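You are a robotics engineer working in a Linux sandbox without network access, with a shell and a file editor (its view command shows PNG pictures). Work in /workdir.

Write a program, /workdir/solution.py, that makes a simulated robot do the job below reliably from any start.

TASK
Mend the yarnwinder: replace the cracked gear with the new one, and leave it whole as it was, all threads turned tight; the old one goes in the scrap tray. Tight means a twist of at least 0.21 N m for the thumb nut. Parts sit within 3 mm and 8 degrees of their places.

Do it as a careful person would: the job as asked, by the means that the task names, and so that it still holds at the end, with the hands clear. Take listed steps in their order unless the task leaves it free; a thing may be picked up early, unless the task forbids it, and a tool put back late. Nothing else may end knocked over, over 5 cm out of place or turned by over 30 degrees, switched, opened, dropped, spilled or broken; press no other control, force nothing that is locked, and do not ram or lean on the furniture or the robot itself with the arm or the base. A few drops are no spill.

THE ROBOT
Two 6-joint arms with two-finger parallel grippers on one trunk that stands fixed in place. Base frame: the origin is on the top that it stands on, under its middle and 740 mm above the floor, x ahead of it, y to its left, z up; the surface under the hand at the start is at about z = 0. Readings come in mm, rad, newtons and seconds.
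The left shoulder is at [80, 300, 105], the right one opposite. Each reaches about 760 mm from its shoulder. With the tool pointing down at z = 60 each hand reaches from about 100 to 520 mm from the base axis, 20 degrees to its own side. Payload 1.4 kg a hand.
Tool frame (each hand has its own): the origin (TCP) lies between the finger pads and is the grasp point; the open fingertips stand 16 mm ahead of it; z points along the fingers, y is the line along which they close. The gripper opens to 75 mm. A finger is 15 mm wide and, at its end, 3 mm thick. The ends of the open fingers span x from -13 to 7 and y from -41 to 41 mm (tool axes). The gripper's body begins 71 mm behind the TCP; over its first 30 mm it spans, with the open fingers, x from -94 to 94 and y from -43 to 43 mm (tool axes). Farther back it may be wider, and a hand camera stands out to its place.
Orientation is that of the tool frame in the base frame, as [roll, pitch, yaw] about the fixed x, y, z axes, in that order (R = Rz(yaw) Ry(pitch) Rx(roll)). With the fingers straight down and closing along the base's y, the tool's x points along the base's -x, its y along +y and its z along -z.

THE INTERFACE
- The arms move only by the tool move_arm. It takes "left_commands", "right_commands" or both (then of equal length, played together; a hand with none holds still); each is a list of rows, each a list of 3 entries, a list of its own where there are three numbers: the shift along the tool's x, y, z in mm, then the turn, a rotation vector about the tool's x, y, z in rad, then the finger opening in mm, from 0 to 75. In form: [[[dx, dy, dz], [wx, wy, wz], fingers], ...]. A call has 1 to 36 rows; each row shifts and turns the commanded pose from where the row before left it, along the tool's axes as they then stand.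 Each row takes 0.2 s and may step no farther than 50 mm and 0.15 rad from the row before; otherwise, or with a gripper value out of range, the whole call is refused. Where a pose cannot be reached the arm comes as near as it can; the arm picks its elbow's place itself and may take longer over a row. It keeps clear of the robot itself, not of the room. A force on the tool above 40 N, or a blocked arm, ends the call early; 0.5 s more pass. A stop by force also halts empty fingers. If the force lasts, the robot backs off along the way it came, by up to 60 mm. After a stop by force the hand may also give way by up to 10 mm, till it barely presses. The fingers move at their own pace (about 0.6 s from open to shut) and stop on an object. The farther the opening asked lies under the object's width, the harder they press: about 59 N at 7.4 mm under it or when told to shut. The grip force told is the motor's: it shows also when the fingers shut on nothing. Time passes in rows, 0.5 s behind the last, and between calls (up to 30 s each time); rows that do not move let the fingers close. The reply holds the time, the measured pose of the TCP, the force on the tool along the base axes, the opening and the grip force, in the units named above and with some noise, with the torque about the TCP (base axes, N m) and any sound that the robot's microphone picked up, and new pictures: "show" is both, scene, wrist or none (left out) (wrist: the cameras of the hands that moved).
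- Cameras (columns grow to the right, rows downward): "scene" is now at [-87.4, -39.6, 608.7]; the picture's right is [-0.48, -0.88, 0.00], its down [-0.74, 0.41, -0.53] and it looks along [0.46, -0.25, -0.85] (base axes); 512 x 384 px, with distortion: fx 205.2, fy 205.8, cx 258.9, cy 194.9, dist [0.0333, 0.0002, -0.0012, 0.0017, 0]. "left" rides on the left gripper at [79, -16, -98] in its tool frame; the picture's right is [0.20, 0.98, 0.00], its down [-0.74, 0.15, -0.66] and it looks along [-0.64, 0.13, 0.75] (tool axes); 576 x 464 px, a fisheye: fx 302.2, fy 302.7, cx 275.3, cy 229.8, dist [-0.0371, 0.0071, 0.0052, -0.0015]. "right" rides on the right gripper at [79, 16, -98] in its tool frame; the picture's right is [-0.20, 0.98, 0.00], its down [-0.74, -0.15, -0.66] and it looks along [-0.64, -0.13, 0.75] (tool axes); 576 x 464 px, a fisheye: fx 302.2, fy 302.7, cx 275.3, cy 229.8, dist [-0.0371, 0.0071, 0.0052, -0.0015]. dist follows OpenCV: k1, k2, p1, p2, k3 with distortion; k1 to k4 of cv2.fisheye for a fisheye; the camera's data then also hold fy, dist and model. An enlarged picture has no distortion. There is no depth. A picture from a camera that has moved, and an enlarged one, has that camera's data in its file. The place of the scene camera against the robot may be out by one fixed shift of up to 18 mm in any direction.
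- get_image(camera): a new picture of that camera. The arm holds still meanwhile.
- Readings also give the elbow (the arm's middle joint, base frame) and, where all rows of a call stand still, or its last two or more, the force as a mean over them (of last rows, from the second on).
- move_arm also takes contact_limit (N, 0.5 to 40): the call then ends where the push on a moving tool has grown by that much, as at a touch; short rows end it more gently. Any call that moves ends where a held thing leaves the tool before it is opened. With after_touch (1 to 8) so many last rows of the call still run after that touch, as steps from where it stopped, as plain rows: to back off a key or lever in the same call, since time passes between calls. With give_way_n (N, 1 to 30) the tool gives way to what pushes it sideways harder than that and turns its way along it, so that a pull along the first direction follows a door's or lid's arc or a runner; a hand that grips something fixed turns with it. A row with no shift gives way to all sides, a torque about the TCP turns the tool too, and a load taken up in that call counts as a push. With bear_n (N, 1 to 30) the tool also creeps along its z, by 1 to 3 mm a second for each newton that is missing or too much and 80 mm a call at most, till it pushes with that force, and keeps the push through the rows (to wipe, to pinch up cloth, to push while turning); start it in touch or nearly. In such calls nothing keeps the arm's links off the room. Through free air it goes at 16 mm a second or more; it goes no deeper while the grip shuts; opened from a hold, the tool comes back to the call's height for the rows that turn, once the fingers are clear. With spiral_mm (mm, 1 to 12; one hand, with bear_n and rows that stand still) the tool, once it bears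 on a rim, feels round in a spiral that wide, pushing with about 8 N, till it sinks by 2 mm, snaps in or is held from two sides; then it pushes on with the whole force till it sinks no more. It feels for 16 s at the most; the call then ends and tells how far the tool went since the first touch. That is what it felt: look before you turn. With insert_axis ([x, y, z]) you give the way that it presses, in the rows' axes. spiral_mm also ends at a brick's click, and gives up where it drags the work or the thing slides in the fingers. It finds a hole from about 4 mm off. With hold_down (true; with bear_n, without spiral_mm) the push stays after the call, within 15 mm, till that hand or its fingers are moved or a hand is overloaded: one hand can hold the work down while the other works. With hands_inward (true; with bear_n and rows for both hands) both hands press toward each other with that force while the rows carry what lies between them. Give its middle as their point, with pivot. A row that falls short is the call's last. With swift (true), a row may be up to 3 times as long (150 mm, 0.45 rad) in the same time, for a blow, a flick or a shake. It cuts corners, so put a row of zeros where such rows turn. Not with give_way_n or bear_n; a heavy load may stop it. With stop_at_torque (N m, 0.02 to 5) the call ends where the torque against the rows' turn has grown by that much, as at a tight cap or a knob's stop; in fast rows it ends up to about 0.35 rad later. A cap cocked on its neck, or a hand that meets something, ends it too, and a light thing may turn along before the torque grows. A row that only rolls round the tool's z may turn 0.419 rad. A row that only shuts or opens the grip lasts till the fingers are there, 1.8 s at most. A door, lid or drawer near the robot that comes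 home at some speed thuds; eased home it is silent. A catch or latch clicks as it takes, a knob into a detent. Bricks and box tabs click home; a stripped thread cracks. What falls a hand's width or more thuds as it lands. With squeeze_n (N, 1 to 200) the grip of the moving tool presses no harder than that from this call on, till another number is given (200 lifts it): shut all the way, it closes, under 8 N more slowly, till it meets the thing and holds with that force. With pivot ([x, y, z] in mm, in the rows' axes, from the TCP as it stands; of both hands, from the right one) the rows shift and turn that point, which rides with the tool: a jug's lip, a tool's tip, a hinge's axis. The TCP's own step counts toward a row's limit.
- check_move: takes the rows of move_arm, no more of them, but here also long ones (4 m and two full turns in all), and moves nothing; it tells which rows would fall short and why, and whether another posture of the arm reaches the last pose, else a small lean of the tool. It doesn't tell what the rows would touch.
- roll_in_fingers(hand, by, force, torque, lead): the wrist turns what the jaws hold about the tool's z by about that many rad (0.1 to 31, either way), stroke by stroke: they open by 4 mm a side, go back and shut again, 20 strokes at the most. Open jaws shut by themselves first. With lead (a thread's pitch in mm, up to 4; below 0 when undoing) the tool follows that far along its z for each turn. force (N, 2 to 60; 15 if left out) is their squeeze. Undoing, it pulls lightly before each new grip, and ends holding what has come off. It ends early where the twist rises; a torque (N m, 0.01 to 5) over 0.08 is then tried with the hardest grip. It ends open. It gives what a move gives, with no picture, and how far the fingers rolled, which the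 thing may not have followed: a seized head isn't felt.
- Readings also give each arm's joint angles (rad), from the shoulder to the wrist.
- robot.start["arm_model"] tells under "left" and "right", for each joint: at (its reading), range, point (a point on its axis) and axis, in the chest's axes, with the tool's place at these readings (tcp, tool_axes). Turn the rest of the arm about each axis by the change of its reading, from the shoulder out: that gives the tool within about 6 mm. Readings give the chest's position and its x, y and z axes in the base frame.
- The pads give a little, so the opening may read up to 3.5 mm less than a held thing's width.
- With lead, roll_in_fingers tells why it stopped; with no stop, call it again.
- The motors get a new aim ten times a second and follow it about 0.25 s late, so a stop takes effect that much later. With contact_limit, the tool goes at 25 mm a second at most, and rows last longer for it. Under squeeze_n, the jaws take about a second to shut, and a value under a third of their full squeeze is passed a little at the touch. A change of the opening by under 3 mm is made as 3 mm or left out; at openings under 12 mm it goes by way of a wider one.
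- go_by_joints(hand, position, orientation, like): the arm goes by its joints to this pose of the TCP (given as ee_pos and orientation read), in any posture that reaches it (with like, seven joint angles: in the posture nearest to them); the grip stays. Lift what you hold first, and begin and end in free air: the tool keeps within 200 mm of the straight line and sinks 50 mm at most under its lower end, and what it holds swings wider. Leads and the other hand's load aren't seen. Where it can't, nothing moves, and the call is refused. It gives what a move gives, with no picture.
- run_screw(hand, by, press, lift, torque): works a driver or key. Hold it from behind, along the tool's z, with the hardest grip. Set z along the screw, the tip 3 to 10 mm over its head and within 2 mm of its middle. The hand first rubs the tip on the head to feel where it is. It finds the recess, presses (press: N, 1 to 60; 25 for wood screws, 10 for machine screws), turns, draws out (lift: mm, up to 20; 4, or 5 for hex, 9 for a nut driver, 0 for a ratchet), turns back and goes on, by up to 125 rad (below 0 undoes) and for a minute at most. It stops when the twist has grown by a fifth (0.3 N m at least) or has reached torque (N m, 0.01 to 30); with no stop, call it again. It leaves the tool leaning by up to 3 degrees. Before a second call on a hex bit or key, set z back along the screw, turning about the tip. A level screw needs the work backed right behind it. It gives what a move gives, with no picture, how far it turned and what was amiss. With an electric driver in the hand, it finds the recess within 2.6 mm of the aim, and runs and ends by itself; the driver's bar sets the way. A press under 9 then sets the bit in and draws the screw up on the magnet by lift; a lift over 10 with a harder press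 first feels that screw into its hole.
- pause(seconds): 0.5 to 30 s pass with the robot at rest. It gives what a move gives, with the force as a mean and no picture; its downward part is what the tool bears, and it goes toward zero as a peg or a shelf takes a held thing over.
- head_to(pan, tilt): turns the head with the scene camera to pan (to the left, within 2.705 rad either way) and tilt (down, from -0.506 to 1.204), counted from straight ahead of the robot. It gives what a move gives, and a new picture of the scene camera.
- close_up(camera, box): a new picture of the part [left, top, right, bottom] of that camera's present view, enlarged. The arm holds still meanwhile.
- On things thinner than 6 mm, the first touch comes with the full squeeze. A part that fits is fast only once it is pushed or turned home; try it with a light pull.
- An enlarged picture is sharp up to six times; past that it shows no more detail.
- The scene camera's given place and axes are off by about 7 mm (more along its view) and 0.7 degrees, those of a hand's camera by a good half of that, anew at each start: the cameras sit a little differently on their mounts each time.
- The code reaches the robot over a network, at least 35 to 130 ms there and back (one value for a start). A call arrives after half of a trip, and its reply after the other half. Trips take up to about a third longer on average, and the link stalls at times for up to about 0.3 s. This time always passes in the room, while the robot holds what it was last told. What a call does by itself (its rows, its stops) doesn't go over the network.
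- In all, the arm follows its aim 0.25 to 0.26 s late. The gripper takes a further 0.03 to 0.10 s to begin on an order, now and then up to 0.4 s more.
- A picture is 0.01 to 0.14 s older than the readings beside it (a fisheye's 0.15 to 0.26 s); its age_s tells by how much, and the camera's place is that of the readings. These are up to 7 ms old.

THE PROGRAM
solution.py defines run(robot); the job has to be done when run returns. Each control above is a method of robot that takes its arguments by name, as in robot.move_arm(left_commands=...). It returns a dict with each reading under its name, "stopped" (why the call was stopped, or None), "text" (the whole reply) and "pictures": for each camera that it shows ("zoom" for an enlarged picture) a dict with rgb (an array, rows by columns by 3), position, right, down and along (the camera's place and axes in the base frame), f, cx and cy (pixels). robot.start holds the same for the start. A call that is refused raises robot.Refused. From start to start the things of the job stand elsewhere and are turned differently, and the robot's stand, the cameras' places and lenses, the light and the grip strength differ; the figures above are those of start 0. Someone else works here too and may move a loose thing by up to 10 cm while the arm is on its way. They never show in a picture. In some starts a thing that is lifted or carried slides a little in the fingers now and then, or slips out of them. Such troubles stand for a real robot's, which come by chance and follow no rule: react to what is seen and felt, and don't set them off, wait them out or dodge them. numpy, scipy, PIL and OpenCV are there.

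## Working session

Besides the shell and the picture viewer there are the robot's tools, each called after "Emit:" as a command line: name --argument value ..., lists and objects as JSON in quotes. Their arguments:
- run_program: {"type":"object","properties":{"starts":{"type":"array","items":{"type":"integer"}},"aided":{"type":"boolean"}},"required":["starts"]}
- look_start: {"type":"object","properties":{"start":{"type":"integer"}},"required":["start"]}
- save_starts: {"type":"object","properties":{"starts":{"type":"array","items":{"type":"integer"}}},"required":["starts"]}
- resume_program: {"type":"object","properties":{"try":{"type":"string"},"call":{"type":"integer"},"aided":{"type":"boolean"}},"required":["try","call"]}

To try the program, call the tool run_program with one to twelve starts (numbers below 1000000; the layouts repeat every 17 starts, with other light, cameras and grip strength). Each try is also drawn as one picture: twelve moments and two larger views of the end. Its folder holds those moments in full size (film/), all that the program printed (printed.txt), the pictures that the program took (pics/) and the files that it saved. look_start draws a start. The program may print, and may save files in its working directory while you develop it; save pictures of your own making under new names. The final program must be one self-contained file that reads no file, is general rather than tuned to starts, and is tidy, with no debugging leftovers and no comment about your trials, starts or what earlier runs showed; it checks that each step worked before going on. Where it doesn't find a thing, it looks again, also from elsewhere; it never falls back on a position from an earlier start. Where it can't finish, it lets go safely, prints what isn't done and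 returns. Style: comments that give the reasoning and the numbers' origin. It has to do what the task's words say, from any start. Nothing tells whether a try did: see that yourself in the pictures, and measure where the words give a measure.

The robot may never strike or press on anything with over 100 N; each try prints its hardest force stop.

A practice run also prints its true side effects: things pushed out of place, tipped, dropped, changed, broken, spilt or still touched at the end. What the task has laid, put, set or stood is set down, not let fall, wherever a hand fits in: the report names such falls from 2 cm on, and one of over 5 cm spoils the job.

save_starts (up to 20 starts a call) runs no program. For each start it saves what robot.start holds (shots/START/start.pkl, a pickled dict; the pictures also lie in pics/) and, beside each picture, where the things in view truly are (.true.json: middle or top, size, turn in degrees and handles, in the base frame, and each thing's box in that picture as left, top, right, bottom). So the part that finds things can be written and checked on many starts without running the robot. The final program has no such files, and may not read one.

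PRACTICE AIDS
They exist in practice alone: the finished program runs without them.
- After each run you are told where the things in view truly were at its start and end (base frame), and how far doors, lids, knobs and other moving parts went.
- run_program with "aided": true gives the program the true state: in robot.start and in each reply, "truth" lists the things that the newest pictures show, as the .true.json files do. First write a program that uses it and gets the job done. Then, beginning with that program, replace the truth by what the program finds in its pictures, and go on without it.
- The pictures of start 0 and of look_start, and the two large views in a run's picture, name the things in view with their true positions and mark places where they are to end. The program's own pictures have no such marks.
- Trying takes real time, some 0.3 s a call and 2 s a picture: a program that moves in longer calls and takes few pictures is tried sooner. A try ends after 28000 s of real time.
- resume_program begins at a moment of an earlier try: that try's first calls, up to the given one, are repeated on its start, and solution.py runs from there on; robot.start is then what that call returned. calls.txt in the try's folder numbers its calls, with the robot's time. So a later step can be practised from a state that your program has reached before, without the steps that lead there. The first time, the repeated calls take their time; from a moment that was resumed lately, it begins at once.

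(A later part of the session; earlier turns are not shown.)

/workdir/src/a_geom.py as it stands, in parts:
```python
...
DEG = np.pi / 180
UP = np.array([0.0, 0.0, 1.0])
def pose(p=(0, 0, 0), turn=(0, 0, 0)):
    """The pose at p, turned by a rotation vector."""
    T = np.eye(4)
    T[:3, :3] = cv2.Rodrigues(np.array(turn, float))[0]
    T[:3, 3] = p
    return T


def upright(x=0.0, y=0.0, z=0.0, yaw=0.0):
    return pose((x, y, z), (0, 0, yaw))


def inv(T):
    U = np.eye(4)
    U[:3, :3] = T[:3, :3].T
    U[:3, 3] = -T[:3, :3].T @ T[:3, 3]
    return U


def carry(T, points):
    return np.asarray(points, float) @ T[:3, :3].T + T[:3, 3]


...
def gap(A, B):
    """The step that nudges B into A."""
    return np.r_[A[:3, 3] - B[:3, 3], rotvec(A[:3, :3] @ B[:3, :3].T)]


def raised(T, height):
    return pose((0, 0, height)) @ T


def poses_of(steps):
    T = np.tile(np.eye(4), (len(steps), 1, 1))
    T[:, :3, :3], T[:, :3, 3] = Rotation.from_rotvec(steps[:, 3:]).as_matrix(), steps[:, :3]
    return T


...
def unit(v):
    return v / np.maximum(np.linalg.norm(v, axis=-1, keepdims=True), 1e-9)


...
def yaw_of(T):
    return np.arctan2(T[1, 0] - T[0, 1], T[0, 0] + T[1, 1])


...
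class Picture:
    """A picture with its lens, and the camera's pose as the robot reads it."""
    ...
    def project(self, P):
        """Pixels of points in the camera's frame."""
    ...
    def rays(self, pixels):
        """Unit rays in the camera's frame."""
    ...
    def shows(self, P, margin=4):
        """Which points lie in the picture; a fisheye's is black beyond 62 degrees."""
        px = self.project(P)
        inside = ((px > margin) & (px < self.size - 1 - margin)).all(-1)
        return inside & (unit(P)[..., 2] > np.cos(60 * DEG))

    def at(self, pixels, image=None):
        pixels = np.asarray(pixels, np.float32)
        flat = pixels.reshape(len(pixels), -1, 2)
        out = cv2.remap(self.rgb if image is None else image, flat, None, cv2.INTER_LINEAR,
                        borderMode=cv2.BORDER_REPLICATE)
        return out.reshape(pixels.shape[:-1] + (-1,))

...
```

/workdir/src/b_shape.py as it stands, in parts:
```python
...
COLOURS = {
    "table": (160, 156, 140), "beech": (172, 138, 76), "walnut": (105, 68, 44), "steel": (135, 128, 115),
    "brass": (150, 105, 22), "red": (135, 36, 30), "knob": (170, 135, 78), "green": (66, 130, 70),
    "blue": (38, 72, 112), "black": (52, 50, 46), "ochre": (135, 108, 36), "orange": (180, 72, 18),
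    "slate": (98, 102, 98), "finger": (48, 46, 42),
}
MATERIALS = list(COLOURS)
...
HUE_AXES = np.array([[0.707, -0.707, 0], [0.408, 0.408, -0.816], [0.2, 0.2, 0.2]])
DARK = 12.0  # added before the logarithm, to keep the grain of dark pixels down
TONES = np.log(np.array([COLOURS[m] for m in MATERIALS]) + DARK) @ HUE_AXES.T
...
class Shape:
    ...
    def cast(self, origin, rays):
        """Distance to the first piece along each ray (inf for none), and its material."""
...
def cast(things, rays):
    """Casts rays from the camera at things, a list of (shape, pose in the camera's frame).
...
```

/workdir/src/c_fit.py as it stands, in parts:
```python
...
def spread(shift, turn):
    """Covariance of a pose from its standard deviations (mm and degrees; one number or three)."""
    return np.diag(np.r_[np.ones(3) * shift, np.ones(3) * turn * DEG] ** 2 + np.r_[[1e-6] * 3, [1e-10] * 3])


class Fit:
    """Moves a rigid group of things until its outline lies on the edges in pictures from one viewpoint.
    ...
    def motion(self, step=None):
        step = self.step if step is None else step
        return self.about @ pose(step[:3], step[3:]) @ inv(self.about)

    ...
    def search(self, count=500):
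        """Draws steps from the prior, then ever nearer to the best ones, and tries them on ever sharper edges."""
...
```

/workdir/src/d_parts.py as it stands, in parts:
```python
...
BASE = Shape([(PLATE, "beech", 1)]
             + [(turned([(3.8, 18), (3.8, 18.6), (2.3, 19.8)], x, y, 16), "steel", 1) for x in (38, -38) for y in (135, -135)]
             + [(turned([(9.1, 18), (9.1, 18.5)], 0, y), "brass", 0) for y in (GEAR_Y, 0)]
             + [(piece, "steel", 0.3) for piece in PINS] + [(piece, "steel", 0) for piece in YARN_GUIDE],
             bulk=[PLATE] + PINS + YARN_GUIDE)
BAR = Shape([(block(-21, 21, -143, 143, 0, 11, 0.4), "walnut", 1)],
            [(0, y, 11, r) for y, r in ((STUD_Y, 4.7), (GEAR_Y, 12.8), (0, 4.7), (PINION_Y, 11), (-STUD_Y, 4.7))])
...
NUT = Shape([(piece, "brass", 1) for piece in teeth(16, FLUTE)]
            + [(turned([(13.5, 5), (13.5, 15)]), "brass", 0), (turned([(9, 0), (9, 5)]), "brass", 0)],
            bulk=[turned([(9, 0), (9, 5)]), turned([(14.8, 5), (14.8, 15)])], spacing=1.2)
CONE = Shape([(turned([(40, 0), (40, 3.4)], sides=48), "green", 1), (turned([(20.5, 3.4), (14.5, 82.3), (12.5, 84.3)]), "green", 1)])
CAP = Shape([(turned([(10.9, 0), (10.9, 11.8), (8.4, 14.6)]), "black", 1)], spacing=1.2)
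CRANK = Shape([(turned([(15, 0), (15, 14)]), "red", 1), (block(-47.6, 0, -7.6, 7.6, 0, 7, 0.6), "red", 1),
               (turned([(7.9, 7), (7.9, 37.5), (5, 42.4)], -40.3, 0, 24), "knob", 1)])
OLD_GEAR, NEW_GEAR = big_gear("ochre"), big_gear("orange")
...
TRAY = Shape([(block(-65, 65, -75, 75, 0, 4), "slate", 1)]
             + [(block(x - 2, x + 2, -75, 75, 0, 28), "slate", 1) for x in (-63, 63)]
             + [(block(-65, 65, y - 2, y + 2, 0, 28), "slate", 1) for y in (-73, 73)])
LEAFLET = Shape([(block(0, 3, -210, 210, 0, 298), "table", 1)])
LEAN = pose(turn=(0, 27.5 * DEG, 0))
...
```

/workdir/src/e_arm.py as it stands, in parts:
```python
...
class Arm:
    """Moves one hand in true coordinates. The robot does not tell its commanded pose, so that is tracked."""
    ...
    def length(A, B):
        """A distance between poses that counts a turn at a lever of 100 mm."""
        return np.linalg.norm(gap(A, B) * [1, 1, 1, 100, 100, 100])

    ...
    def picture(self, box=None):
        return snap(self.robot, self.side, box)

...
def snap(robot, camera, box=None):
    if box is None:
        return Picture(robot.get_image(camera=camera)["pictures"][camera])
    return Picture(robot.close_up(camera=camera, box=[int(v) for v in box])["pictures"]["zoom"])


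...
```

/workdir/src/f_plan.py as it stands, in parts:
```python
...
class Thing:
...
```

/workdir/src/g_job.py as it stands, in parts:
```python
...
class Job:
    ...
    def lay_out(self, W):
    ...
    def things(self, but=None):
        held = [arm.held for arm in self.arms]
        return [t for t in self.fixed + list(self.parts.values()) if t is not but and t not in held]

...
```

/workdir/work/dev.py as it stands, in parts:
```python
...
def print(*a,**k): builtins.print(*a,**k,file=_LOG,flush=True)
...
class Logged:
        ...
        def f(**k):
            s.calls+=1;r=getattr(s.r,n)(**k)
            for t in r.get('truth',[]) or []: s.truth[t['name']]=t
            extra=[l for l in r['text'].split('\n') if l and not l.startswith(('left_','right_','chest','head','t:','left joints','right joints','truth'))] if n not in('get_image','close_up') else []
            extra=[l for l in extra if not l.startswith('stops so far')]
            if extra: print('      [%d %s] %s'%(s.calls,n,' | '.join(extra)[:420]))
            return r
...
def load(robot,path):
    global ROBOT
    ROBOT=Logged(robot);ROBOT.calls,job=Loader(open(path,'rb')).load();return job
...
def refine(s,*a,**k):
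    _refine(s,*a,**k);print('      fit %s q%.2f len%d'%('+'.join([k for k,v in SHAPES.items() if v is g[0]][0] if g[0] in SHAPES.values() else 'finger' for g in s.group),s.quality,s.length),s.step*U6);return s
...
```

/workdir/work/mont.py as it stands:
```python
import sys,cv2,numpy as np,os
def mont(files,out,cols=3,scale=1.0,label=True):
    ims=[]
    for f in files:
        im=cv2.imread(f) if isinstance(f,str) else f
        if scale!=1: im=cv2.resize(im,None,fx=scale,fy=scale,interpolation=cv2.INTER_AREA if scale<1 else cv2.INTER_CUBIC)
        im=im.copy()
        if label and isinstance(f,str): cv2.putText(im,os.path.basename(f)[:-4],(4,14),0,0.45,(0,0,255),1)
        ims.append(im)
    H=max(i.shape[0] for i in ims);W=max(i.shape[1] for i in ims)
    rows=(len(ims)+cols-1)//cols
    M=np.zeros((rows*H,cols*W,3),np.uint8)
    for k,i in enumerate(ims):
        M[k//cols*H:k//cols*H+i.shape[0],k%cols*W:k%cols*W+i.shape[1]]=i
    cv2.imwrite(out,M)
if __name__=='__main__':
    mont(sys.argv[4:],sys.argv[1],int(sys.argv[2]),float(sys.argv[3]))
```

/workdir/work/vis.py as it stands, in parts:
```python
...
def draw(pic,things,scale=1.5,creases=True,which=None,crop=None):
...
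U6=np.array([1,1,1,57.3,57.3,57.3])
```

```bash
cd /workdir && sed -n '/checkpoint near/,$p' runs/016_start5/log.txt | cut -c1-230 | sed 's/array//g' | paste - - | sed 's/tool .*r-c//; s/(.est-true.*1.0//' | cut -c1-220; grep -c . runs/016_start5/printed.txt; cat runs/016_start5/printed.txt | head; ls runs/016_start5
```

```text
== checkpoint near call 89	   grip       #90 t257  [-1.95 -2.95 -1.27 -0.79 -0.25 -0.21] F [-1.16  0.86  0.03] M [-0.04 -0.11 -0.05] w 28.4
   slow       #92 t269  [-0.55 -0.7  -1.6  -0.23 -0.37  1.11] F [-0.31  0.95  0.49] M [0.11 0.13 0.08] w 28.4	         yaw -134.7 ('est-true', ([ 0.04,  0.19, -0.1 ]), 'yaw 16.1/122 tilt 0.0/0')
   stroke     #93 t273  [-0.54 -3.02 -2.72 -0.73 -0.13 -0.67] F [-3.3  3.1 -1.2] M [-0.05 -0.03 -0.05] w 40.3	         yaw 73.5 ('est-true', ([ 0.04,  0.19, -0.1 ]), 'yaw 16.1/122 tilt 0.0/0')
   grip       #94 t274  [-1.14 -2.52 -2.52 -0.8   0.01 -0.36] F [-1.13  0.14  0.51] M [ 0.07  0.14 -0.04] w 28.4	      [95 move_arm] stopped in row 15 (left hand): the torque grew by the amount asked; the commanded pose 
   slow       #95 t278  [0. 0. 0. 0. 0. 0.] F [-0.9  1.9  0.1] M [-0.11 -0.02 -0.3 ] w 28.4	         yaw 1.1 ('est-true', ([0.04, 0.19, 0.9 ]), 'yaw 16.1/49 tilt 0.0/0')
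== checkpoint stopped call 95	   twist      #96 t280  [-0.24 -0.28 -0.1  -0.11  0.1   2.12] F [-0.85  3.57  0.03] M [-0.28  0.03  0.03] w 28.4
         yaw 1.3 ('est-true', ([0.04, 0.19, 0.9 ]), 'yaw 16.1/49 tilt 0.0/0')	   twist      #97 t281  [-0.27 -0.35 -0.09 -0.22  0.21  4.  ] F [-1.64  2.69  0.26] M [-0.29 -0.01  0.18] w 28.4
         yaw 1.1 ('est-true', ([0.04, 0.19, 0.9 ]), 'yaw 16.1/49 tilt 0.0/0')	   twist      #98 t283  [-0.41 -0.33 -0.09 -0.33  0.32  5.2 ] F [-1.69  0.87 -0.23] M [0.18 0.   0.36] w 28.4
         yaw 0.3 6] M [-0.18  0.11  0.45] w 28.4
         yaw -1.3  t286  [-0.38  0.02 -0.08 -0.39  0.35  5.86] F [-3.09  2.34 -0.03] M [0.04 0.08 0.54] w 28.4
         yaw -3.0 ('est-true', ([0.04, 0.19, 0.9 ]), 'yaw 16.1/45 tilt 0.0/0')	   twist      #101 t287  [-0.52  0.14  0.23 -0.4   0.33  6.28] F [ 3.86 -1.87  1.  ] M [0.06 0.12 0.52] w 28.4
         yaw -4.6 ('est-true', ([0.04, 0.19, 0.9 ]), 'yaw 16.1/43 tilt 0.0/0')	   twist      #102 t289  [-0.46  0.15 -0.06 -0.24  0.39  6.58] F [-3.18  3.61 -0.03] M [-0.23  0.05  0.64] w 28.4
         yaw -6.3 ('est-true', ([0.04, 0.19, 0.9 ]), 'yaw 16.1/42 tilt 0.0/0')	   twist      #103 t290  [-0.51  0.46  0.15 -0.4   0.21  6.57] F [ 3.32 -1.85  2.98] M [0.07 0.04 0.65] w 28.4
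         yaw -8.3 ('est-true', ([0.04, 0.19, 0.9 ]), 'yaw 16.1/40 tilt 0.0/0')	   twist      #104 t292  [-0.45  0.57 -0.04 -0.38  0.4   6.88] F [-3.14  2.05 -0.08] M [ 0.   -0.03  0.71] w 28.4
         yaw -10.0 .77] w 28.4
         yaw -11.6 9  0.08 -0.25  0.38  7.59] F [-2.68  2.67 -0.09] M [0.08 0.02 0.78] w 28.4
         yaw -13.3 ('est-true', ([0.04, 0.19, 0.9 ]), 'yaw 16.1/37 tilt 0.0/0')	   twist      #107 t296  [-0.4   1.19  0.29 -0.19  0.3   7.65] F [ 3.58 -1.12  2.82] M [-0.11  0.12  0.85] w 28.7
         yaw -15.2 ('est-true', ([0.04, 0.19, 0.9 ]), 'yaw 16.1/36 tilt 0.0/0')	   twist      #108 t297  [-0.05  1.59  0.1  -0.24  0.37  7.77] F [-2.09  0.44 -0.17] M [ 0.16 -0.03  0.87] w 28.7
         yaw -17.1 ('est-true', ([0.04, 0.19, 0.9 ]), 'yaw 16.1/34 tilt 0.0/0')	   twist      #109 t299  [ 0.09  1.39  0.32 -0.21  0.1   6.23] F [ 3.85 -0.84  2.84] M [-0.18  0.16  0.59] w 28.7
         yaw -20.6  t300  [ 0.43  1.28  0.33 -0.13 -0.04  6.64] F [ 0.4   1.83 -0.08] M [-0.2   0.09  0.63] w 29.0
         yaw -22.2 ('est-true', ([0.04, 0.19, 0.9 ]), 'yaw 16.1/33 tilt 0.0/0')	   twist      #111 t302  [ 1.18  1.27  0.34  0.08 -0.26  6.52] F [-1.2   3.38 -0.19] M [-0.18  0.01  0.62] w 29.0
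         yaw -24.4 ('est-true', ([0.04, 0.19, 0.9 ]), 'yaw 16.1/33 tilt 0.0/0')	   twist      #112 t303  [ 1.62  1.16  0.46  0.07 -0.31  5.99] F [-1.95  2.82  0.09] M [-0.09 -0.1   0.53] w 29.0
         yaw -26.9 ('est-true', ([0.04, 0.19, 0.9 ]), 'yaw 16.1/32 tilt 0.0/0')	   twist      #113 t305  [ 2.16  1.15  0.67  0.29 -0.61  5.21] F [0.94 1.29 0.26] M [0.04 0.07 0.45] w 29.0
         yaw -29.7 ('est-true', ([0.04, 0.19, 0.9 ]), 'yaw 16.1/32 tilt 0.0/0')	   twist      #114 t306  [ 2.39  0.83  0.68  0.14 -0.66  5.5 ] F [2.33 0.59 0.06] M [-0.12  0.09  0.41] w 29.0
         yaw -31.4 ('est-true', ([0.04, 0.19, 0.9 ]), 'yaw 16.1/32 tilt 0.0/0')	   twist      #115 t308  [ 2.83  0.82  0.89  0.02 -0.74  5.06] F [1.99 0.68 0.11] M [-0.05  0.01  0.4 ] w 28.7
         yaw -33.8 ('est-true', ([0.04, 0.19, 0.9 ]), 'yaw 16.1/31 tilt 0.0/0')	   twist      #116 t309  [ 3.07  0.7   0.8   0.23 -0.66  4.61] F [-2.35  3.8   0.01] M [-0.17 -0.02  0.34] w 28.7
         yaw -36.3 1  0.1  -0.74  4.46] F [ 4.8  -0.87  1.86] M [-0.1   0.02  0.24] w 28.7
         yaw -38.5 ('est-true', ([0.04, 0.19, 0.9 ]), 'yaw 16.1/31 tilt 0.0/0')	   twist      #118 t312  [ 2.74  1.36  0.72  0.24 -0.7   4.  ] F [-2.36  4.04  0.08] M [-0.14 -0.04  0.22] w 28.4
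         yaw -40.9 ('est-true', ([0.04, 0.19, 0.9 ]), 'yaw 16.1/31 tilt 0.0/0')	   twist      #119 t314  [ 2.48  1.65  0.92  0.19 -0.78  4.67] F [ 4.5  -0.93  1.74] M [-0.11  0.07  0.29] w 28.4
         yaw -42.3  t315  [ 2.31  1.63  0.83  0.34 -0.6   4.97] F [2.16 1.16 0.99] M [-0.17  0.13  0.38] w 28.4
         yaw -44.0 ('est-true', ([0.04, 0.19, 0.9 ]), 'yaw 16.1/31 tilt 0.0/0')	
0
calls.txt
ck_lifted.pkl
ck_near.pkl
ck_stopped.pkl
film
film.png
log.txt
pics
printed.txt
solution.py
view_008.pkl
view_010.pkl
view_012.pkl
view_014.pkl
view_016.pkl
view_044.pkl
view_047.pkl
view_050.pkl
view_060.pkl
view_062.pkl
view_064.pkl
view_066.pkl
view_068.pkl
view_089.pkl
```

```bash
cd /workdir
python3 work/mont.py work/a.png 3 1.1 $(for n in 0 5 10 12 1 15; do ls shots/$n/pics/*scene.png; done); python3 - <<'E'
import pickle
for n in range(17):
    s=pickle.load(open(f'/workdir/shots/{n}/start.pkl','rb'));print(n,s['head pan, tilt'],s['left_ee_pos'],s['right_ee_pos'],s['pictures']['scene']['position'])
print(s.keys())
E
```

```text
0 [-0.499, 1.012] [399.3, 296.4, 114.0] [308.2, -296.6, 130.3] [-87.4 -39.6 608.7]
1 [-0.351, 0.997] [399.8, 296.5, 129.5] [308.6, -296.9, 130.2] [-81.  -28.9 610.1]
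2 [-0.396, 0.908] [399.5, 296.3, 118.6] [399.7, -296.3, 130.6] [-75.8 -35.2 617.9]
3 [-0.452, 0.916] [399.2, 296.0, 131.7] [399.6, -296.6, 130.9] [-78.6 -39.6 617.1]
4 [-0.298, 1.031] [399.8, 296.0, 130.4] [399.7, -296.5, 130.8] [-82.5 -23.8 607. ]
5 [-0.079, 0.956] [399.9, 296.3, 112.4] [399.2, -296.7, 130.8] [-73.   -6.8 613.4]
6 [-0.466, 1.079] [399.6, 296.4, 116.9] [399.5, -297.4, 130.6] [-91.3 -34.6 603.4]
7 [-0.34, 1.201] [400.1, 296.3, 110.9] [308.8, -297.2, 130.2] [-98.3 -21.9 594.8]
8 [-0.305, 0.787] [399.9, 296.8, 129.9] [399.9, -296.9, 130.5] [-64.9 -29.9 629.4]
9 [-0.166, 0.89] [400.1, 297.1, 133.8] [399.4, -296.2, 130.9] [-68.7 -15.2 619.5]
10 [-0.813, 1.04] [399.8, 296.5, 121.2] [301.2, -241.1, 130.1] [-104.8  -58.5  606.5]
11 [-0.361, 0.944] [399.9, 296.2, 130.2] [308.6, -296.6, 130.4] [-77.4 -31.2 614.5]
12 [-0.335, 0.897] [399.7, 296.6, 132.9] [397.9, -296.6, 131.7] [-73.1 -30.3 618.8]
13 [-0.361, 1.136] [399.5, 296.3, 129.3] [308.2, -299.1, 130.4] [-93.  -25.3 599.2]
14 [-0.199, 0.942] [399.8, 296.4, 123.9] [389.1, -218.9, 130.9] [-73.2 -17.6 614.8]
15 [-0.096, 0.944] [399.0, 296.4, 132.2] [399.4, -296.9, 130.6] [-72.   -8.5 614.6]
16 [-0.035, 1.028] [399.7, 296.0, 130.2] [399.8, -296.9, 130.8] [-78.6  -2.8 607.5]
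dict_keys(['stopped', 'text', 't', 'left_ee_pos', 'left_orientation', 'left_ft_force', 'left_moment', 'left_width', 'left_grip_force', 'left_joint angles', 'left_elbow', 'right_ee_pos', 'right_orientation', 'right_ft_force', 'right_moment', 'right_width', 'right_grip_force', 'right_joint angles', 'right_elbow', 'chest position', 'chest axes', 'head pan, tilt', 'pictures', 'arm_model'])
```

View /workdir/work/a.png

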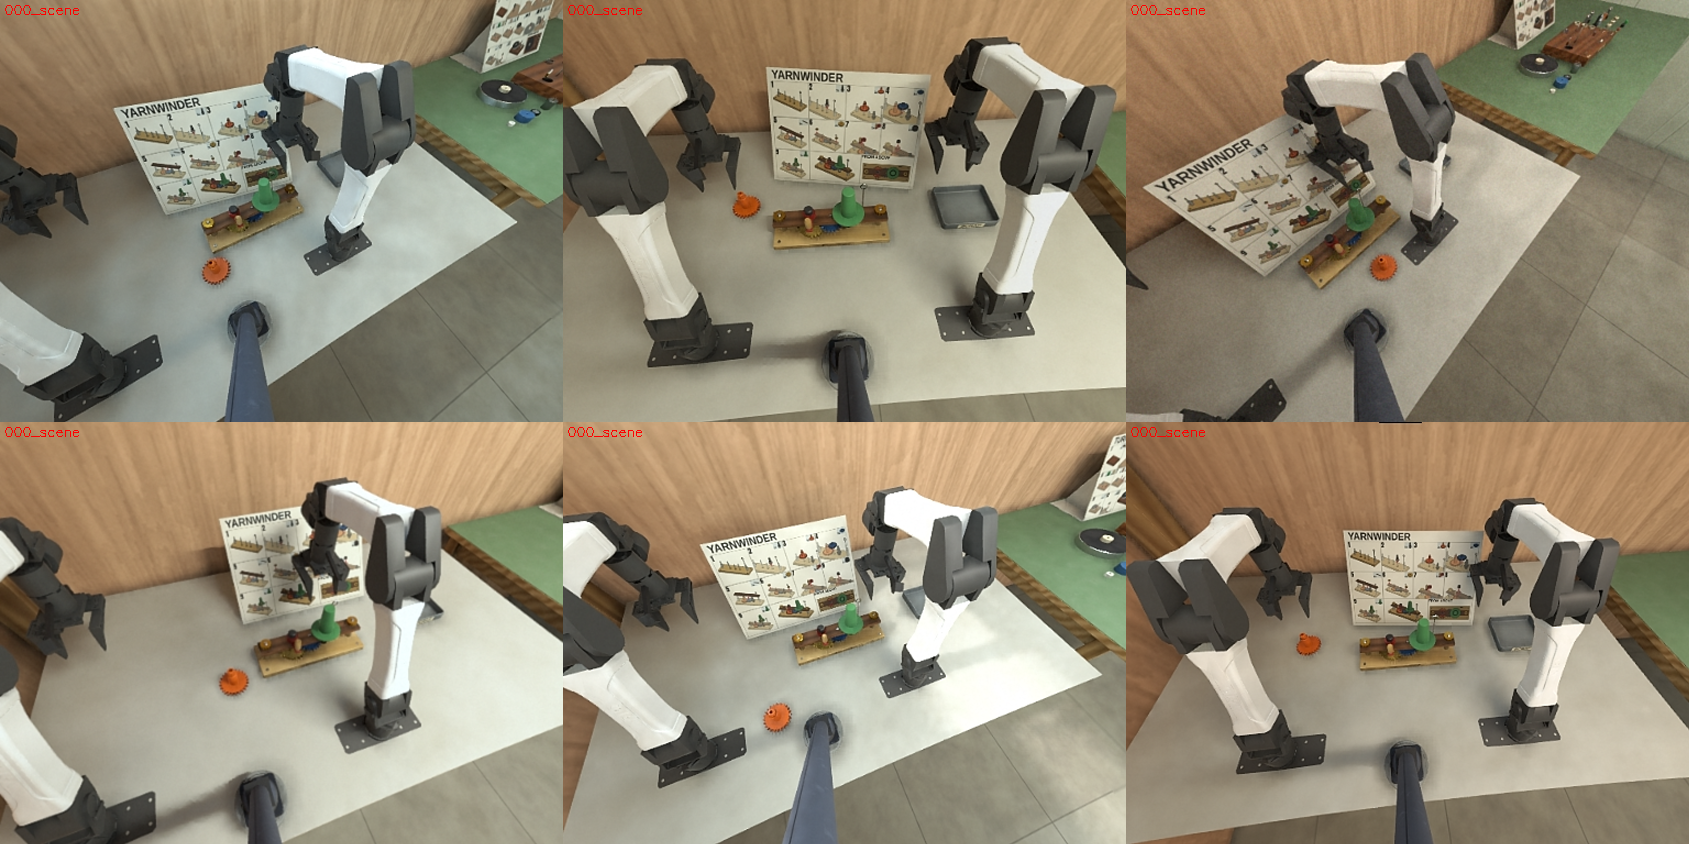

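```bash
cd /workdir && cat > work/tones.py <<'E'
from vis import *
import sys
class R: Refused=Exception
res={m:[] for m in MATERIALS}
for n in range(17):
    r=R();r.start=pickle.load(open(f'shots/{n}/start.pkl','rb'));t=json.load(open(glob.glob(f'shots/{n}/pics/*scene.true.json')[0]));t=t if isinstance(t,list) else t['things']
    d={x['name']:x for x in t};job=Job(r);W=upright(*d['bridge bar']['centre'][:2]);job.lay_out(W)
    pic=Picture(r.start['pictures']['scene']);cam=inv(pic.read)
    ths=[job.base,job.pinion]+list(job.parts.values())
    g=[t for t in ths if t.shape in (BASE,BAR,CONE,NUT,CAP,CRANK)]
    fit=Fit([pic],[(t.shape,cam@t.pose) for t in g],[(t.shape,cam@t.pose) for t in ths if t not in g],cam@W,spread(14,1)).search().refine()
    cam=fit.motion()@cam
    ths+=[Thing('',NEW_GEAR,upright(*d['new gear']['centre'][:2]))]
    if n in(4,5,15,16): ths+=[Thing('',TRAY,W@upright(40,-370))]
    v,u=np.mgrid[0:384,0:512];px=np.c_[u.ravel(),v.ravel()];rays=pic.rays(px)
    dep,mat,own=cast([(t.shape,cam@t.pose) for t in ths],rays);mat=mat.reshape(384,512)
    tone=np.log(pic.rgb+DARK)@HUE_AXES.T
    grid=np.array([(x,y,0) for x in range(60,450,10) for y in range(-600,600,10)],float);P=carry(cam,grid);P=P[pic.shows(P)]
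    tab=np.median(pic.at(pic.project(P),tone.astype(np.float32)),axis=0)
    for k,m in enumerate(MATERIALS[1:],1):
        mask=cv2.erode((mat==k).astype(np.uint8),np.ones((2,2)))>0
        if mask.sum()>5: res[m].append(np.r_[np.median(tone[mask],0)-tab,(np.percentile(tone[mask],84,axis=0)-np.percentile(tone[mask],16,axis=0))/2])
    print(n,'q%.2f'%fit.quality,fit.step*U6,tab)
for k,m in enumerate(MATERIALS):
    if res[m]: a=np.array(res[m]);print('%-7s'%m,'model',TONES[k]-TONES[0],'mean',a[:,:3].mean(0),'sd',a[:,:3].std(0),'within',a[:,3:].mean(0))
E
PYTHONPATH=work python3 work/tones.py
```

```text
Traceback (most recent call last):
  File "/workdir/work/tones.py", line 1, in <module>
    from vis import *
  File "/workdir/work/vis.py", line 3, in <module>
    for _f in sorted(glob.glob('/workdir/src/[a-w]_*.py')): exec(compile(open(_f).read(),_f,'exec'))
                                                            ~~~~^^^^^^^^^^^^^^^^^^^^^^^^^^^^^^^^^^^^
  File "/workdir/src/a_geom.py", line 3, in <module>
    import cv2
ModuleNotFoundError: No module named 'cv2'
```

```bash
cd /workdir && echo $PYTHONPATH; python3 work/tones.py
```

```text
0 q0.89 [ 7.81  1.71  1.67  0.21 -0.16  0.14] [-0.03  0.03  2.99]
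1 q0.90 [26.14 -0.45 -7.82 -0.57 -0.16  0.02] [-0.    0.06  3.09]
2 q0.90 [  9.5    7.05 -15.55   0.51  -0.52   0.52] [0.   0.09 2.98]
3 q0.83 [ 12.08  18.17 -16.94   0.35   0.2    0.86] [0.03 0.1  2.97]
4 q0.88 [-1.14 -1.51 -4.21 -0.36 -0.1  -0.55] [0.01 0.06 3.11]
5 q0.88 [ -0.88 -12.12  -8.75   0.18   0.11   0.02] [0.02 0.12 3.  ]
6 q0.85 [ -0.02   2.25 -18.41   0.17   0.44   0.39] [0.04 0.15 2.93]
7 q0.88 [-12.03   4.49   3.26  -0.04  -0.26   0.28] [0.05 0.15 2.88]
8 q0.91 [ 3.32  8.55 -1.47  0.09  0.02 -0.24] [0.02 0.1  2.92]
9 q0.87 [-8.69 -6.83 -4.95  0.41  0.34  0.33] [0.02 0.13 3.06]
10 q0.89 [ -8.93  -9.53 -13.74   0.22   0.91   0.11] [0.04 0.13 2.91]
11 q0.90 [ -4.3  -15.96 -14.34  -0.39   1.11   0.1 ] [0.02 0.11 2.98]
12 q0.87 [ 11.87 -13.46  -7.44   0.26   0.56  -0.02] [0.01 0.08 3.09]
13 q0.85 [ 5.49 16.96  0.55 -0.39  0.54  0.69] [0.04 0.16 2.89]
14 q0.90 [-4.06  7.9  -3.13  0.04  0.35  0.96] [-0.    0.08  2.99]
15 q0.90 [  1.07  -3.5  -20.03   0.48   0.26   0.17] [0.03 0.1  3.02]
16 q0.91 [ 5.59  3.24 -6.43 -0.2  -0.45 -0.31] [0.05 0.17 3.04]
beech   model [ 0.13  0.43 -0.12] mean [ 0.11  0.32 -0.17] sd [0.01 0.02 0.03] within [0.02 0.05 0.12]
walnut  model [ 0.25  0.35 -0.43] mean [ 0.19  0.29 -0.46] sd [0.01 0.03 0.03] within [0.02 0.05 0.08]
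steel   model [ 0.02  0.01 -0.1 ] mean [ 0.04  0.14 -0.24] sd [0.04 0.08 0.09] within [0.07 0.17 0.18]
brass   model [ 0.21  1.05 -0.38] mean [ 0.18  0.65 -0.38] sd [0.02 0.03 0.1 ] within [0.04 0.14 0.19]
red     model [ 0.77  0.47 -0.54] mean [ 0.52  0.47 -0.64] sd [0.03 0.04 0.07] within [0.12 0.11 0.15]
knob    model [ 0.13  0.4  -0.12] mean [ 0.14  0.35 -0.12] sd [0.01 0.02 0.04] within [0.04 0.04 0.08]
green   model [-0.44  0.11 -0.32] mean [-0.33  0.09 -0.29] sd [0.01 0.01 0.03] within [0.04 0.02 0.07]
blue    model [-0.38 -0.62 -0.43] mean [-0.19 -0.41 -0.63] sd [0.03 0.03 0.08] within [0.11 0.16 0.09]
black   model [ 0.01 -0.02 -0.59] mean [ 0.05  0.01 -0.57] sd [0.02 0.02 0.06] within [0.16 0.12 0.15]
ochre   model [ 0.13  0.74 -0.33] mean [ 0.13  0.53 -0.43] sd [0.01 0.03 0.05] within [0.02 0.08 0.11]
orange  model [ 0.57  1.09 -0.44] mean [ 0.49  0.86 -0.33] sd [0.02 0.12 0.07] within [0.04 0.16 0.07]
slate   model [-0.04 -0.08 -0.23] mean [-0.03 -0.06 -0.17] sd [0.   0.   0.04] within [0.01 0.02 0.12]
```

```bash
cd /workdir && cat > src/f_find.py <<'E'


# ---------------------------------------------------------------- finding things whose place is not known

# The part of the table that the arms can work on.
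TABLE = np.array([(x, y, 0) for x in range(-30, 700, 7) for y in range(-700, 701, 7)], float)


def standing(points, yaws=(0.0,)):
    """Upright poses at all these points, in all these directions."""
    return poses_of(np.array([[*p, 0, 0, yaw] for yaw in yaws for p in points]))


def peaks(poses, score, count, apart=25.0):
    """The best few poses that are not all alike."""
    chosen = []
    for k in np.argsort(-score)[:400]:
        if len(chosen) < count and all(Arm.length(poses[k], poses[j]) > apart for j in chosen):
            chosen.append(k)
    return chosen


def top_view(group):
    """Points on a group of (shape, pose) as seen from above, their materials, and a ring round it on the table."""
    corners = np.vstack([carry(T, shape.corners) for shape, T in group])
    low, high = corners.min(0), corners.max(0)
    step = np.sqrt(np.prod((high - low)[:2] + 24) / 220)
    x, y = np.meshgrid(*(np.arange(a - 12, b + 12 + step, step) for a, b in zip(low[:2], high[:2])))
    flat = np.c_[x.ravel(), y.ravel(), np.zeros(x.size)]
    rays = unit(flat - 5000 * UP)
    depth, material, _ = cast([(shape, raised(T, -5000)) for shape, T in group], rays)
    hit = np.isfinite(depth)
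    beside = np.linalg.norm(flat[:, None] - flat[hit], axis=2).min(1)
    return 5000 * UP + rays[hit] * depth[hit, None], material[hit], flat[(beside > 6) & (beside < 8 + 1.5 * step)]


class Eye:
    """What a camera shows now. camera is its true pose; known lists (shape, pose) of what may hide things."""

    def __init__(self, robot, name, picture, camera, known):
        self.robot, self.name, self.picture, self.camera = robot, name, picture, camera
        self.known = self.in_view(known)
        pixels = np.moveaxis(np.mgrid[2:picture.size[0]:4, 2:picture.size[1]:4], 0, -1)
        rays = picture.rays(pixels.reshape(-1, 2))
        self.depth = cast(self.known, rays)[0].reshape(pixels.shape[:2])
        # Colours are taken against the bare table's.
        down = rays @ camera[:3, :3].T
        ground = camera[:3, 3] - down * camera[2, 3] / np.minimum(down[:, 2:], -1e-3)
        bare = ((ground > TABLE.min(0) - UP) & (ground < TABLE.max(0) + UP)).all(1) & np.isinf(self.depth).ravel()
        self.tone = np.log(picture.rgb + DARK) @ HUE_AXES.T
        tones = self.tone[pixels[..., 1], pixels[..., 0]].reshape(-1, 3)[bare & picture.shows(rays) | ~bare.any()]
        self.tone -= np.median(tones[tones[:, 2] >= np.percentile(tones[:, 2], 30)], axis=0)

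    def in_view(self, group):
        return [(shape, inv(self.camera) @ T) for shape, T in group]

    def likeness(self, material):
        """For each pixel, from 0 to 1. The cameras show colours 0.65 to 1.15 times as deep as COLOURS."""
        *hue, brightness = TONES[material] - TONES[0]
        depth = np.clip(self.tone[..., :2] @ hue / max(np.dot(hue, hue), 1e-6), 0.65, 1.15)
        off = np.linalg.norm(self.tone[..., :2] - depth[..., None] * hue, axis=2)
        return np.exp(-0.5 * (off / (0.06 + 0.06 * np.hypot(*hue))) ** 2 - 0.5 * ((self.tone[..., 2] - brightness) / 0.16) ** 2)

    def mean(self, image, poses, points):
        """For each pose: the mean of an image over points that go with the pose; hidden ones count nothing."""
        means = []
        for T in np.array_split(inv(self.camera) @ poses, 1 + len(poses) // 4000):
            P = points @ T[:, :3, :3].transpose(0, 2, 1) + T[:, None, :3, 3]
            px = self.picture.project(P).round().astype(int)
            u, v = np.moveaxis(np.clip(px, 0, self.picture.size - 1), -1, 0)
            seen = (px[..., 0] == u) & (px[..., 1] == v) & (P[..., 2] > 0)
            means.append((image[v, u] * (seen & (self.depth[u // 4, v // 4] > np.linalg.norm(P, axis=2) - 15))).mean(1))
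        return np.concatenate(means)

    def colour_match(self, group, poses):
        """For each pose of the group: how far its colours show there, and not round it."""
        points, material, ring = top_view(group)
        kinds, counts = np.unique(material, return_counts=True)
        inside = [self.mean(self.likeness(kind), poses, points[material == kind]) for kind in kinds]
        return np.sqrt(counts) @ inside / np.sqrt(counts).sum() - 0.6 * self.mean(self.likeness(kinds[counts.argmax()]), poses, ring)

    def pictures(self, points):
        """The picture, and an enlarged one round these points."""
        px = np.clip(self.picture.project(carry(inv(self.camera), points)), 0, self.picture.size)
        half = np.clip(np.ptp(px, axis=0).max() / 2 + 15, 45, 180)
        middle = np.clip((px.min(0) + px.max(0)) / 2, half, self.picture.size - half)
        return [self.picture, snap(self.robot, self.name, [*(middle - half), *(middle + half)])]

    def fit(self, group, T, doubt, creases=False, hiding=()):
        """Fits the group near pose T. Gives the share of its outline that was found, and its pose."""
        group, hiding = ([(shape, T @ U) for shape, U in things] for things in (group, hiding))
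        pictures = self.pictures(np.vstack([carry(U, shape.corners) for shape, U in group]))
        fit = Fit(pictures, self.in_view(group), self.known + self.in_view(hiding), inv(self.camera) @ T, doubt, creases)
        fit.search().refine()
        return fit.quality * (fit.length > 15), T @ pose(fit.step[:3], fit.step[3:])

    def find_winder(self, group, hiding):
        """The green cone tells where it stands; the plate and the crank tell which way."""
        cone = next(T for shape, T in group if shape is CONE)
        poses = standing(TABLE + cone[2, 3] * UP)
        places = poses[peaks(poses, self.colour_match([(CONE, np.eye(4))], poses), 3, 60)]
        poses = standing(places[:, :3, 3], np.arange(0, 360, 4) * DEG) @ inv(cone)
        for T in poses[peaks(poses, self.colour_match(group, poses), 3, 60)]:
            quality, T = self.fit(group, T, spread(14, (1, 1, 4)), hiding=hiding)
            if quality > 0.65:
                return T

    def find_leaflet(self):
        """The sheet is as pale as the table, but printed all over: it is the place of its size with most ink."""
        shade = self.tone[..., 2].astype(np.float32)
        ink = cv2.morphologyEx(shade, cv2.MORPH_BLACKHAT, np.ones((5, 5))) > 0.09
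        printed = cv2.morphologyEx(ink.astype(np.float32), cv2.MORPH_CLOSE, np.ones((9, 9)))
        pale = np.linalg.norm(self.tone[..., :2], axis=2) < 0.15
        across, up = (a.ravel() for a in np.meshgrid(np.arange(-232.5, 240, 15), np.arange(-22.5, 330, 15)))
        points = carry(LEAN, np.c_[0 * up, across, up])
        sheet = (np.abs(across) < 210) & (up > 0) & (up < 298)
        panels = (np.abs(across) < 200) & (up > 10) & (up < 255)

        def best(poses, thinning):
            score = (self.mean(printed, poses, points[panels][::thinning]) - 0.5 * self.mean(printed, poses, points[~sheet][::thinning])
                     + self.mean(np.maximum(pale, printed), poses, points[sheet][::thinning]))
            return score.max(), poses[score.argmax()]

        coarse = TABLE[(TABLE[:, 0] > 150) & ((TABLE - TABLE[0]) % 21 == 0).all(1)]
        _, T = best(standing(coarse, np.arange(-60, 61, 10) * DEG), 7)
        score, T = best(T @ standing([(x, y, 0) for x in range(-30, 31, 5) for y in range(-30, 31, 5)], np.arange(-12, 13, 2) * DEG), 1)
        self.debug = score, printed
        return T @ LEAN if score > 1.3 else None

    def find(self, shape, rests, points=TABLE):
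        """The pose of a thing that lies near one of these points, in one of its rests (poses at the origin)."""
        found = []
        for rest, yaws in rests:
            poses = standing(points, yaws)
            score = self.colour_match([(shape, rest)], poses)
            found += [(score[k], poses[k], rest) for k in peaks(poses, score, 2, 40) if score[k] > 0.3]
        for score, T, rest in sorted(found, key=lambda f: -f[0])[:3]:
            quality, T = self.fit([(shape, rest)], T, spread((8, 8, 3), (0.7, 0.7, 6)))
            if quality > 0.65:
                return T @ rest
E
cat > work/sv.py <<'E'
from vis import *
import sys,time
class Fake:
    Refused=Exception
    def __init__(s,start): s.start=start;s.pic=Picture(start['pictures']['scene'])
    def close_up(s,camera,box):
        p=s.pic;d=dict(s.start['pictures']['scene']);k=288/(box[2]-box[0]);f=p.f[0]*k
        c=p.rays(np.array([[(box[0]+box[2])/2,(box[1]+box[3])/2]]))[0];cx,cy=144-f*c[0]/c[2],144-f*c[1]/c[2]
        v,u=np.mgrid[0:288,0:288];rgb=p.at(p.project(np.stack([(u-cx)/f,(v-cy)/f,np.ones(u.shape)],-1)))
        d.update(rgb=rgb,f=f,fy=f,cx=cx,cy=cy,model=None);return {'pictures':{'zoom':d}}
ims=[]
for n in map(int,sys.argv[1:]):
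    r=Fake(pickle.load(open(f'shots/{n}/start.pkl','rb')));t=json.load(open(glob.glob(f'shots/{n}/pics/*scene.true.json')[0]));t=t if isinstance(t,list) else t['things']
    d={x['name']:x for x in t};job=Job(r);job.lay_out(np.eye(4));t0=time.time()
    ths=[job.base,job.pinion]+list(job.parts.values());g=[t for t in ths if t.shape in (BASE,BAR,CONE,NUT,CAP,CRANK)]
    eye=Eye(r,'scene',r.pic,r.pic.read,[]);T=eye.find_winder([(t.shape,t.pose) for t in g],[(t.shape,t.pose) for t in ths if t not in g])
    if T is None: print(n,'no winder');continue
    Wt=upright(*d['bridge bar']['centre'][:2]);out='W %s yaw %.1f %.1fs'%(T[:3,3]-Wt[:3,3],yaw_of(T)/DEG,time.time()-t0)
    cam=Wt@inv(T)@r.pic.read;known=[(t.shape,Wt@t.pose) for t in ths];t0=time.time()
    eye=Eye(r,'scene',r.pic,cam,known);L=eye.find_leaflet()
    Lt=upright(*d['leaflet']['centre'][:2],0,(d['leaflet']['yaw']+90)*DEG)@pose((-96.5,0,0))
    if L is not None:
        E=inv(Lt)@L@inv(LEAN);out+=' L %.2f %s %.1f %.1fs'%(eye.debug[0],E[:2,3],yaw_of(E)/DEG,time.time()-t0);known.append((LEAFLET,L))
    else: out+=' no leaflet %.2f'%eye.debug[0]
    pr=eye.debug[1]
    eye=Eye(r,'scene',r.pic,cam,known);t0=time.time()
    G=eye.find(NEW_GEAR,[(np.eye(4),[0])]);out+=' G %s %.1fs'%(None if G is None else G[:3,3]-np.r_[d['new gear']['centre'][:2],0],time.time()-t0);t0=time.time()
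    Y=eye.find(TRAY,[(np.eye(4),np.arange(0,180,15)*DEG)],TABLE[::3]);out+=' T %s %.1fs'%(None if Y is None else gap(Y,Wt@upright(40,-370))*U6,time.time()-t0)
    print(n,out)
    im=draw(r.pic,eye.known,1.0);im[...,1]=np.where(pr>0,im[...,1]*0.6,im[...,1]);ims.append(im)
while len(ims)%3: ims.append(ims[0]*0)
cv2.imwrite('work/a.png',np.vstack([np.hstack(ims[i:i+3]) for i in range(0,min(9,len(ims)),3)]))
E
python3 work/sv.py 0 1 10 12 14 5 7 15 16 2 3 4 6 8 9 11 13
```

```text
0 W [8.8  1.53 1.  ] yaw -0.1 1.1s L 1.72 [-12.12   0.47] -1.0 0.8s G [ 2.11  1.39 -9.02] 0.5s T None 2.3s
1 W [26.75 -0.51 -7.72] yaw -0.1 1.0s L 1.69 [-11.03  13.97] -5.0 0.8s G None 0.5s T None 2.3s
10 W [ -8.32  -9.51 -13.76] yaw 0.1 1.0s L 1.68 [-23.51  12.43] -10.0 0.7s G [ 0.24  0.26 -1.61] 0.5s T None 2.2s
12 W [ 13.26 -14.43  -9.13] yaw -0.2 1.0s L 1.51 [ 28.43 -34.42] 11.0 0.8s G [  6.54   3.04 -12.81] 0.5s T None 2.2s
14 W [-3.39  7.77 -3.62] yaw 1.0 1.0s L 1.74 [-19.15   9.09] -4.0 0.7s G [ 3.77  3.27 -8.32] 0.5s T None 2.2s
5 W [ -0.49 -12.26  -8.96] yaw -0.1 1.0s L 1.68 [-10.37  23.25] -8.0 0.8s G [ 6.81  3.4  -9.02] 0.5s T [-9.72  9.2  11.54  7.27 15.82 83.73] 2.1s
7 W [-11.53   4.44   2.91] yaw 0.2 1.0s L 1.39 [ 56.97 153.64] -51.0 0.7s G [  3.88   2.48 -10.27] 0.5s T None 2.2s
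15 W [  2.1   -3.64 -21.02] yaw 0.1 1.0s L 1.54 [10.19 62.7 ] -17.0 0.7s G [ 4.76  3.37 -7.59] 0.5s T None 2.2s
16 W [ 5.92  3.18 -6.54] yaw -0.5 1.0s L 1.40 [ 91.82 200.23] -90.0 0.8s G [  8.78   7.11 -14.32] 0.5s T [ 15.9  -11.81 -20.98   1.99   0.24 179.73] 2.3s
2 W [ 10.05   6.98 -15.84] yaw 0.4 1.0s L 1.68 [-9.92 12.67] -4.0 0.8s G [  4.37   2.12 -10.73] 0.5s T None 2.3s
3 W [ 12.59  18.22 -17.25] yaw 0.9 1.0s L 1.49 [-5.93 21.67] -7.0 0.7s G [  9.22   2.17 -12.69] 0.5s T None 2.3s
4 W [-0.71 -1.42 -4.25] yaw -0.6 1.0s L 1.57 [-8.97 56.13] -17.0 0.7s G [  6.63   3.14 -11.18] 0.5s T None 2.1s
6 W [  0.3    2.22 -18.77] yaw 0.4 1.0s L 1.74 [-22.95  22.86] -2.0 0.7s G [ 4.93  2.61 -9.66] 0.5s T None 2.1s
8 W [ 4.16  8.48 -1.92] yaw -0.4 1.0s L 1.78 [-26.96   8.68] -5.0 0.7s G [ 3.92  2.07 -7.22] 0.5s T None 2.2s
9 W [-7.68 -7.2  -5.89] yaw 0.2 0.9s L 1.76 [-19.26  23.06] -2.0 0.7s G [  4.36   3.24 -10.19] 0.5s T None 2.2s
11 W [ -3.71 -16.37 -15.68] yaw -0.0 1.0s L 1.44 [ 7.05 26.46] -6.0 0.7s G [  7.48   3.2  -13.77] 0.5s T None 2.2s
13 W [ 6.6  16.74  0.05] yaw 0.5 1.0s L 1.63 [-5.38 25.55] -10.0 0.7s G [ 0.57  0.86 -4.19] 0.5s T None 2.1s/workdir/src/f_find.py:69: RuntimeWarning: invalid value encountered in cast
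  px = self.picture.project(P).round().astype(int)
```

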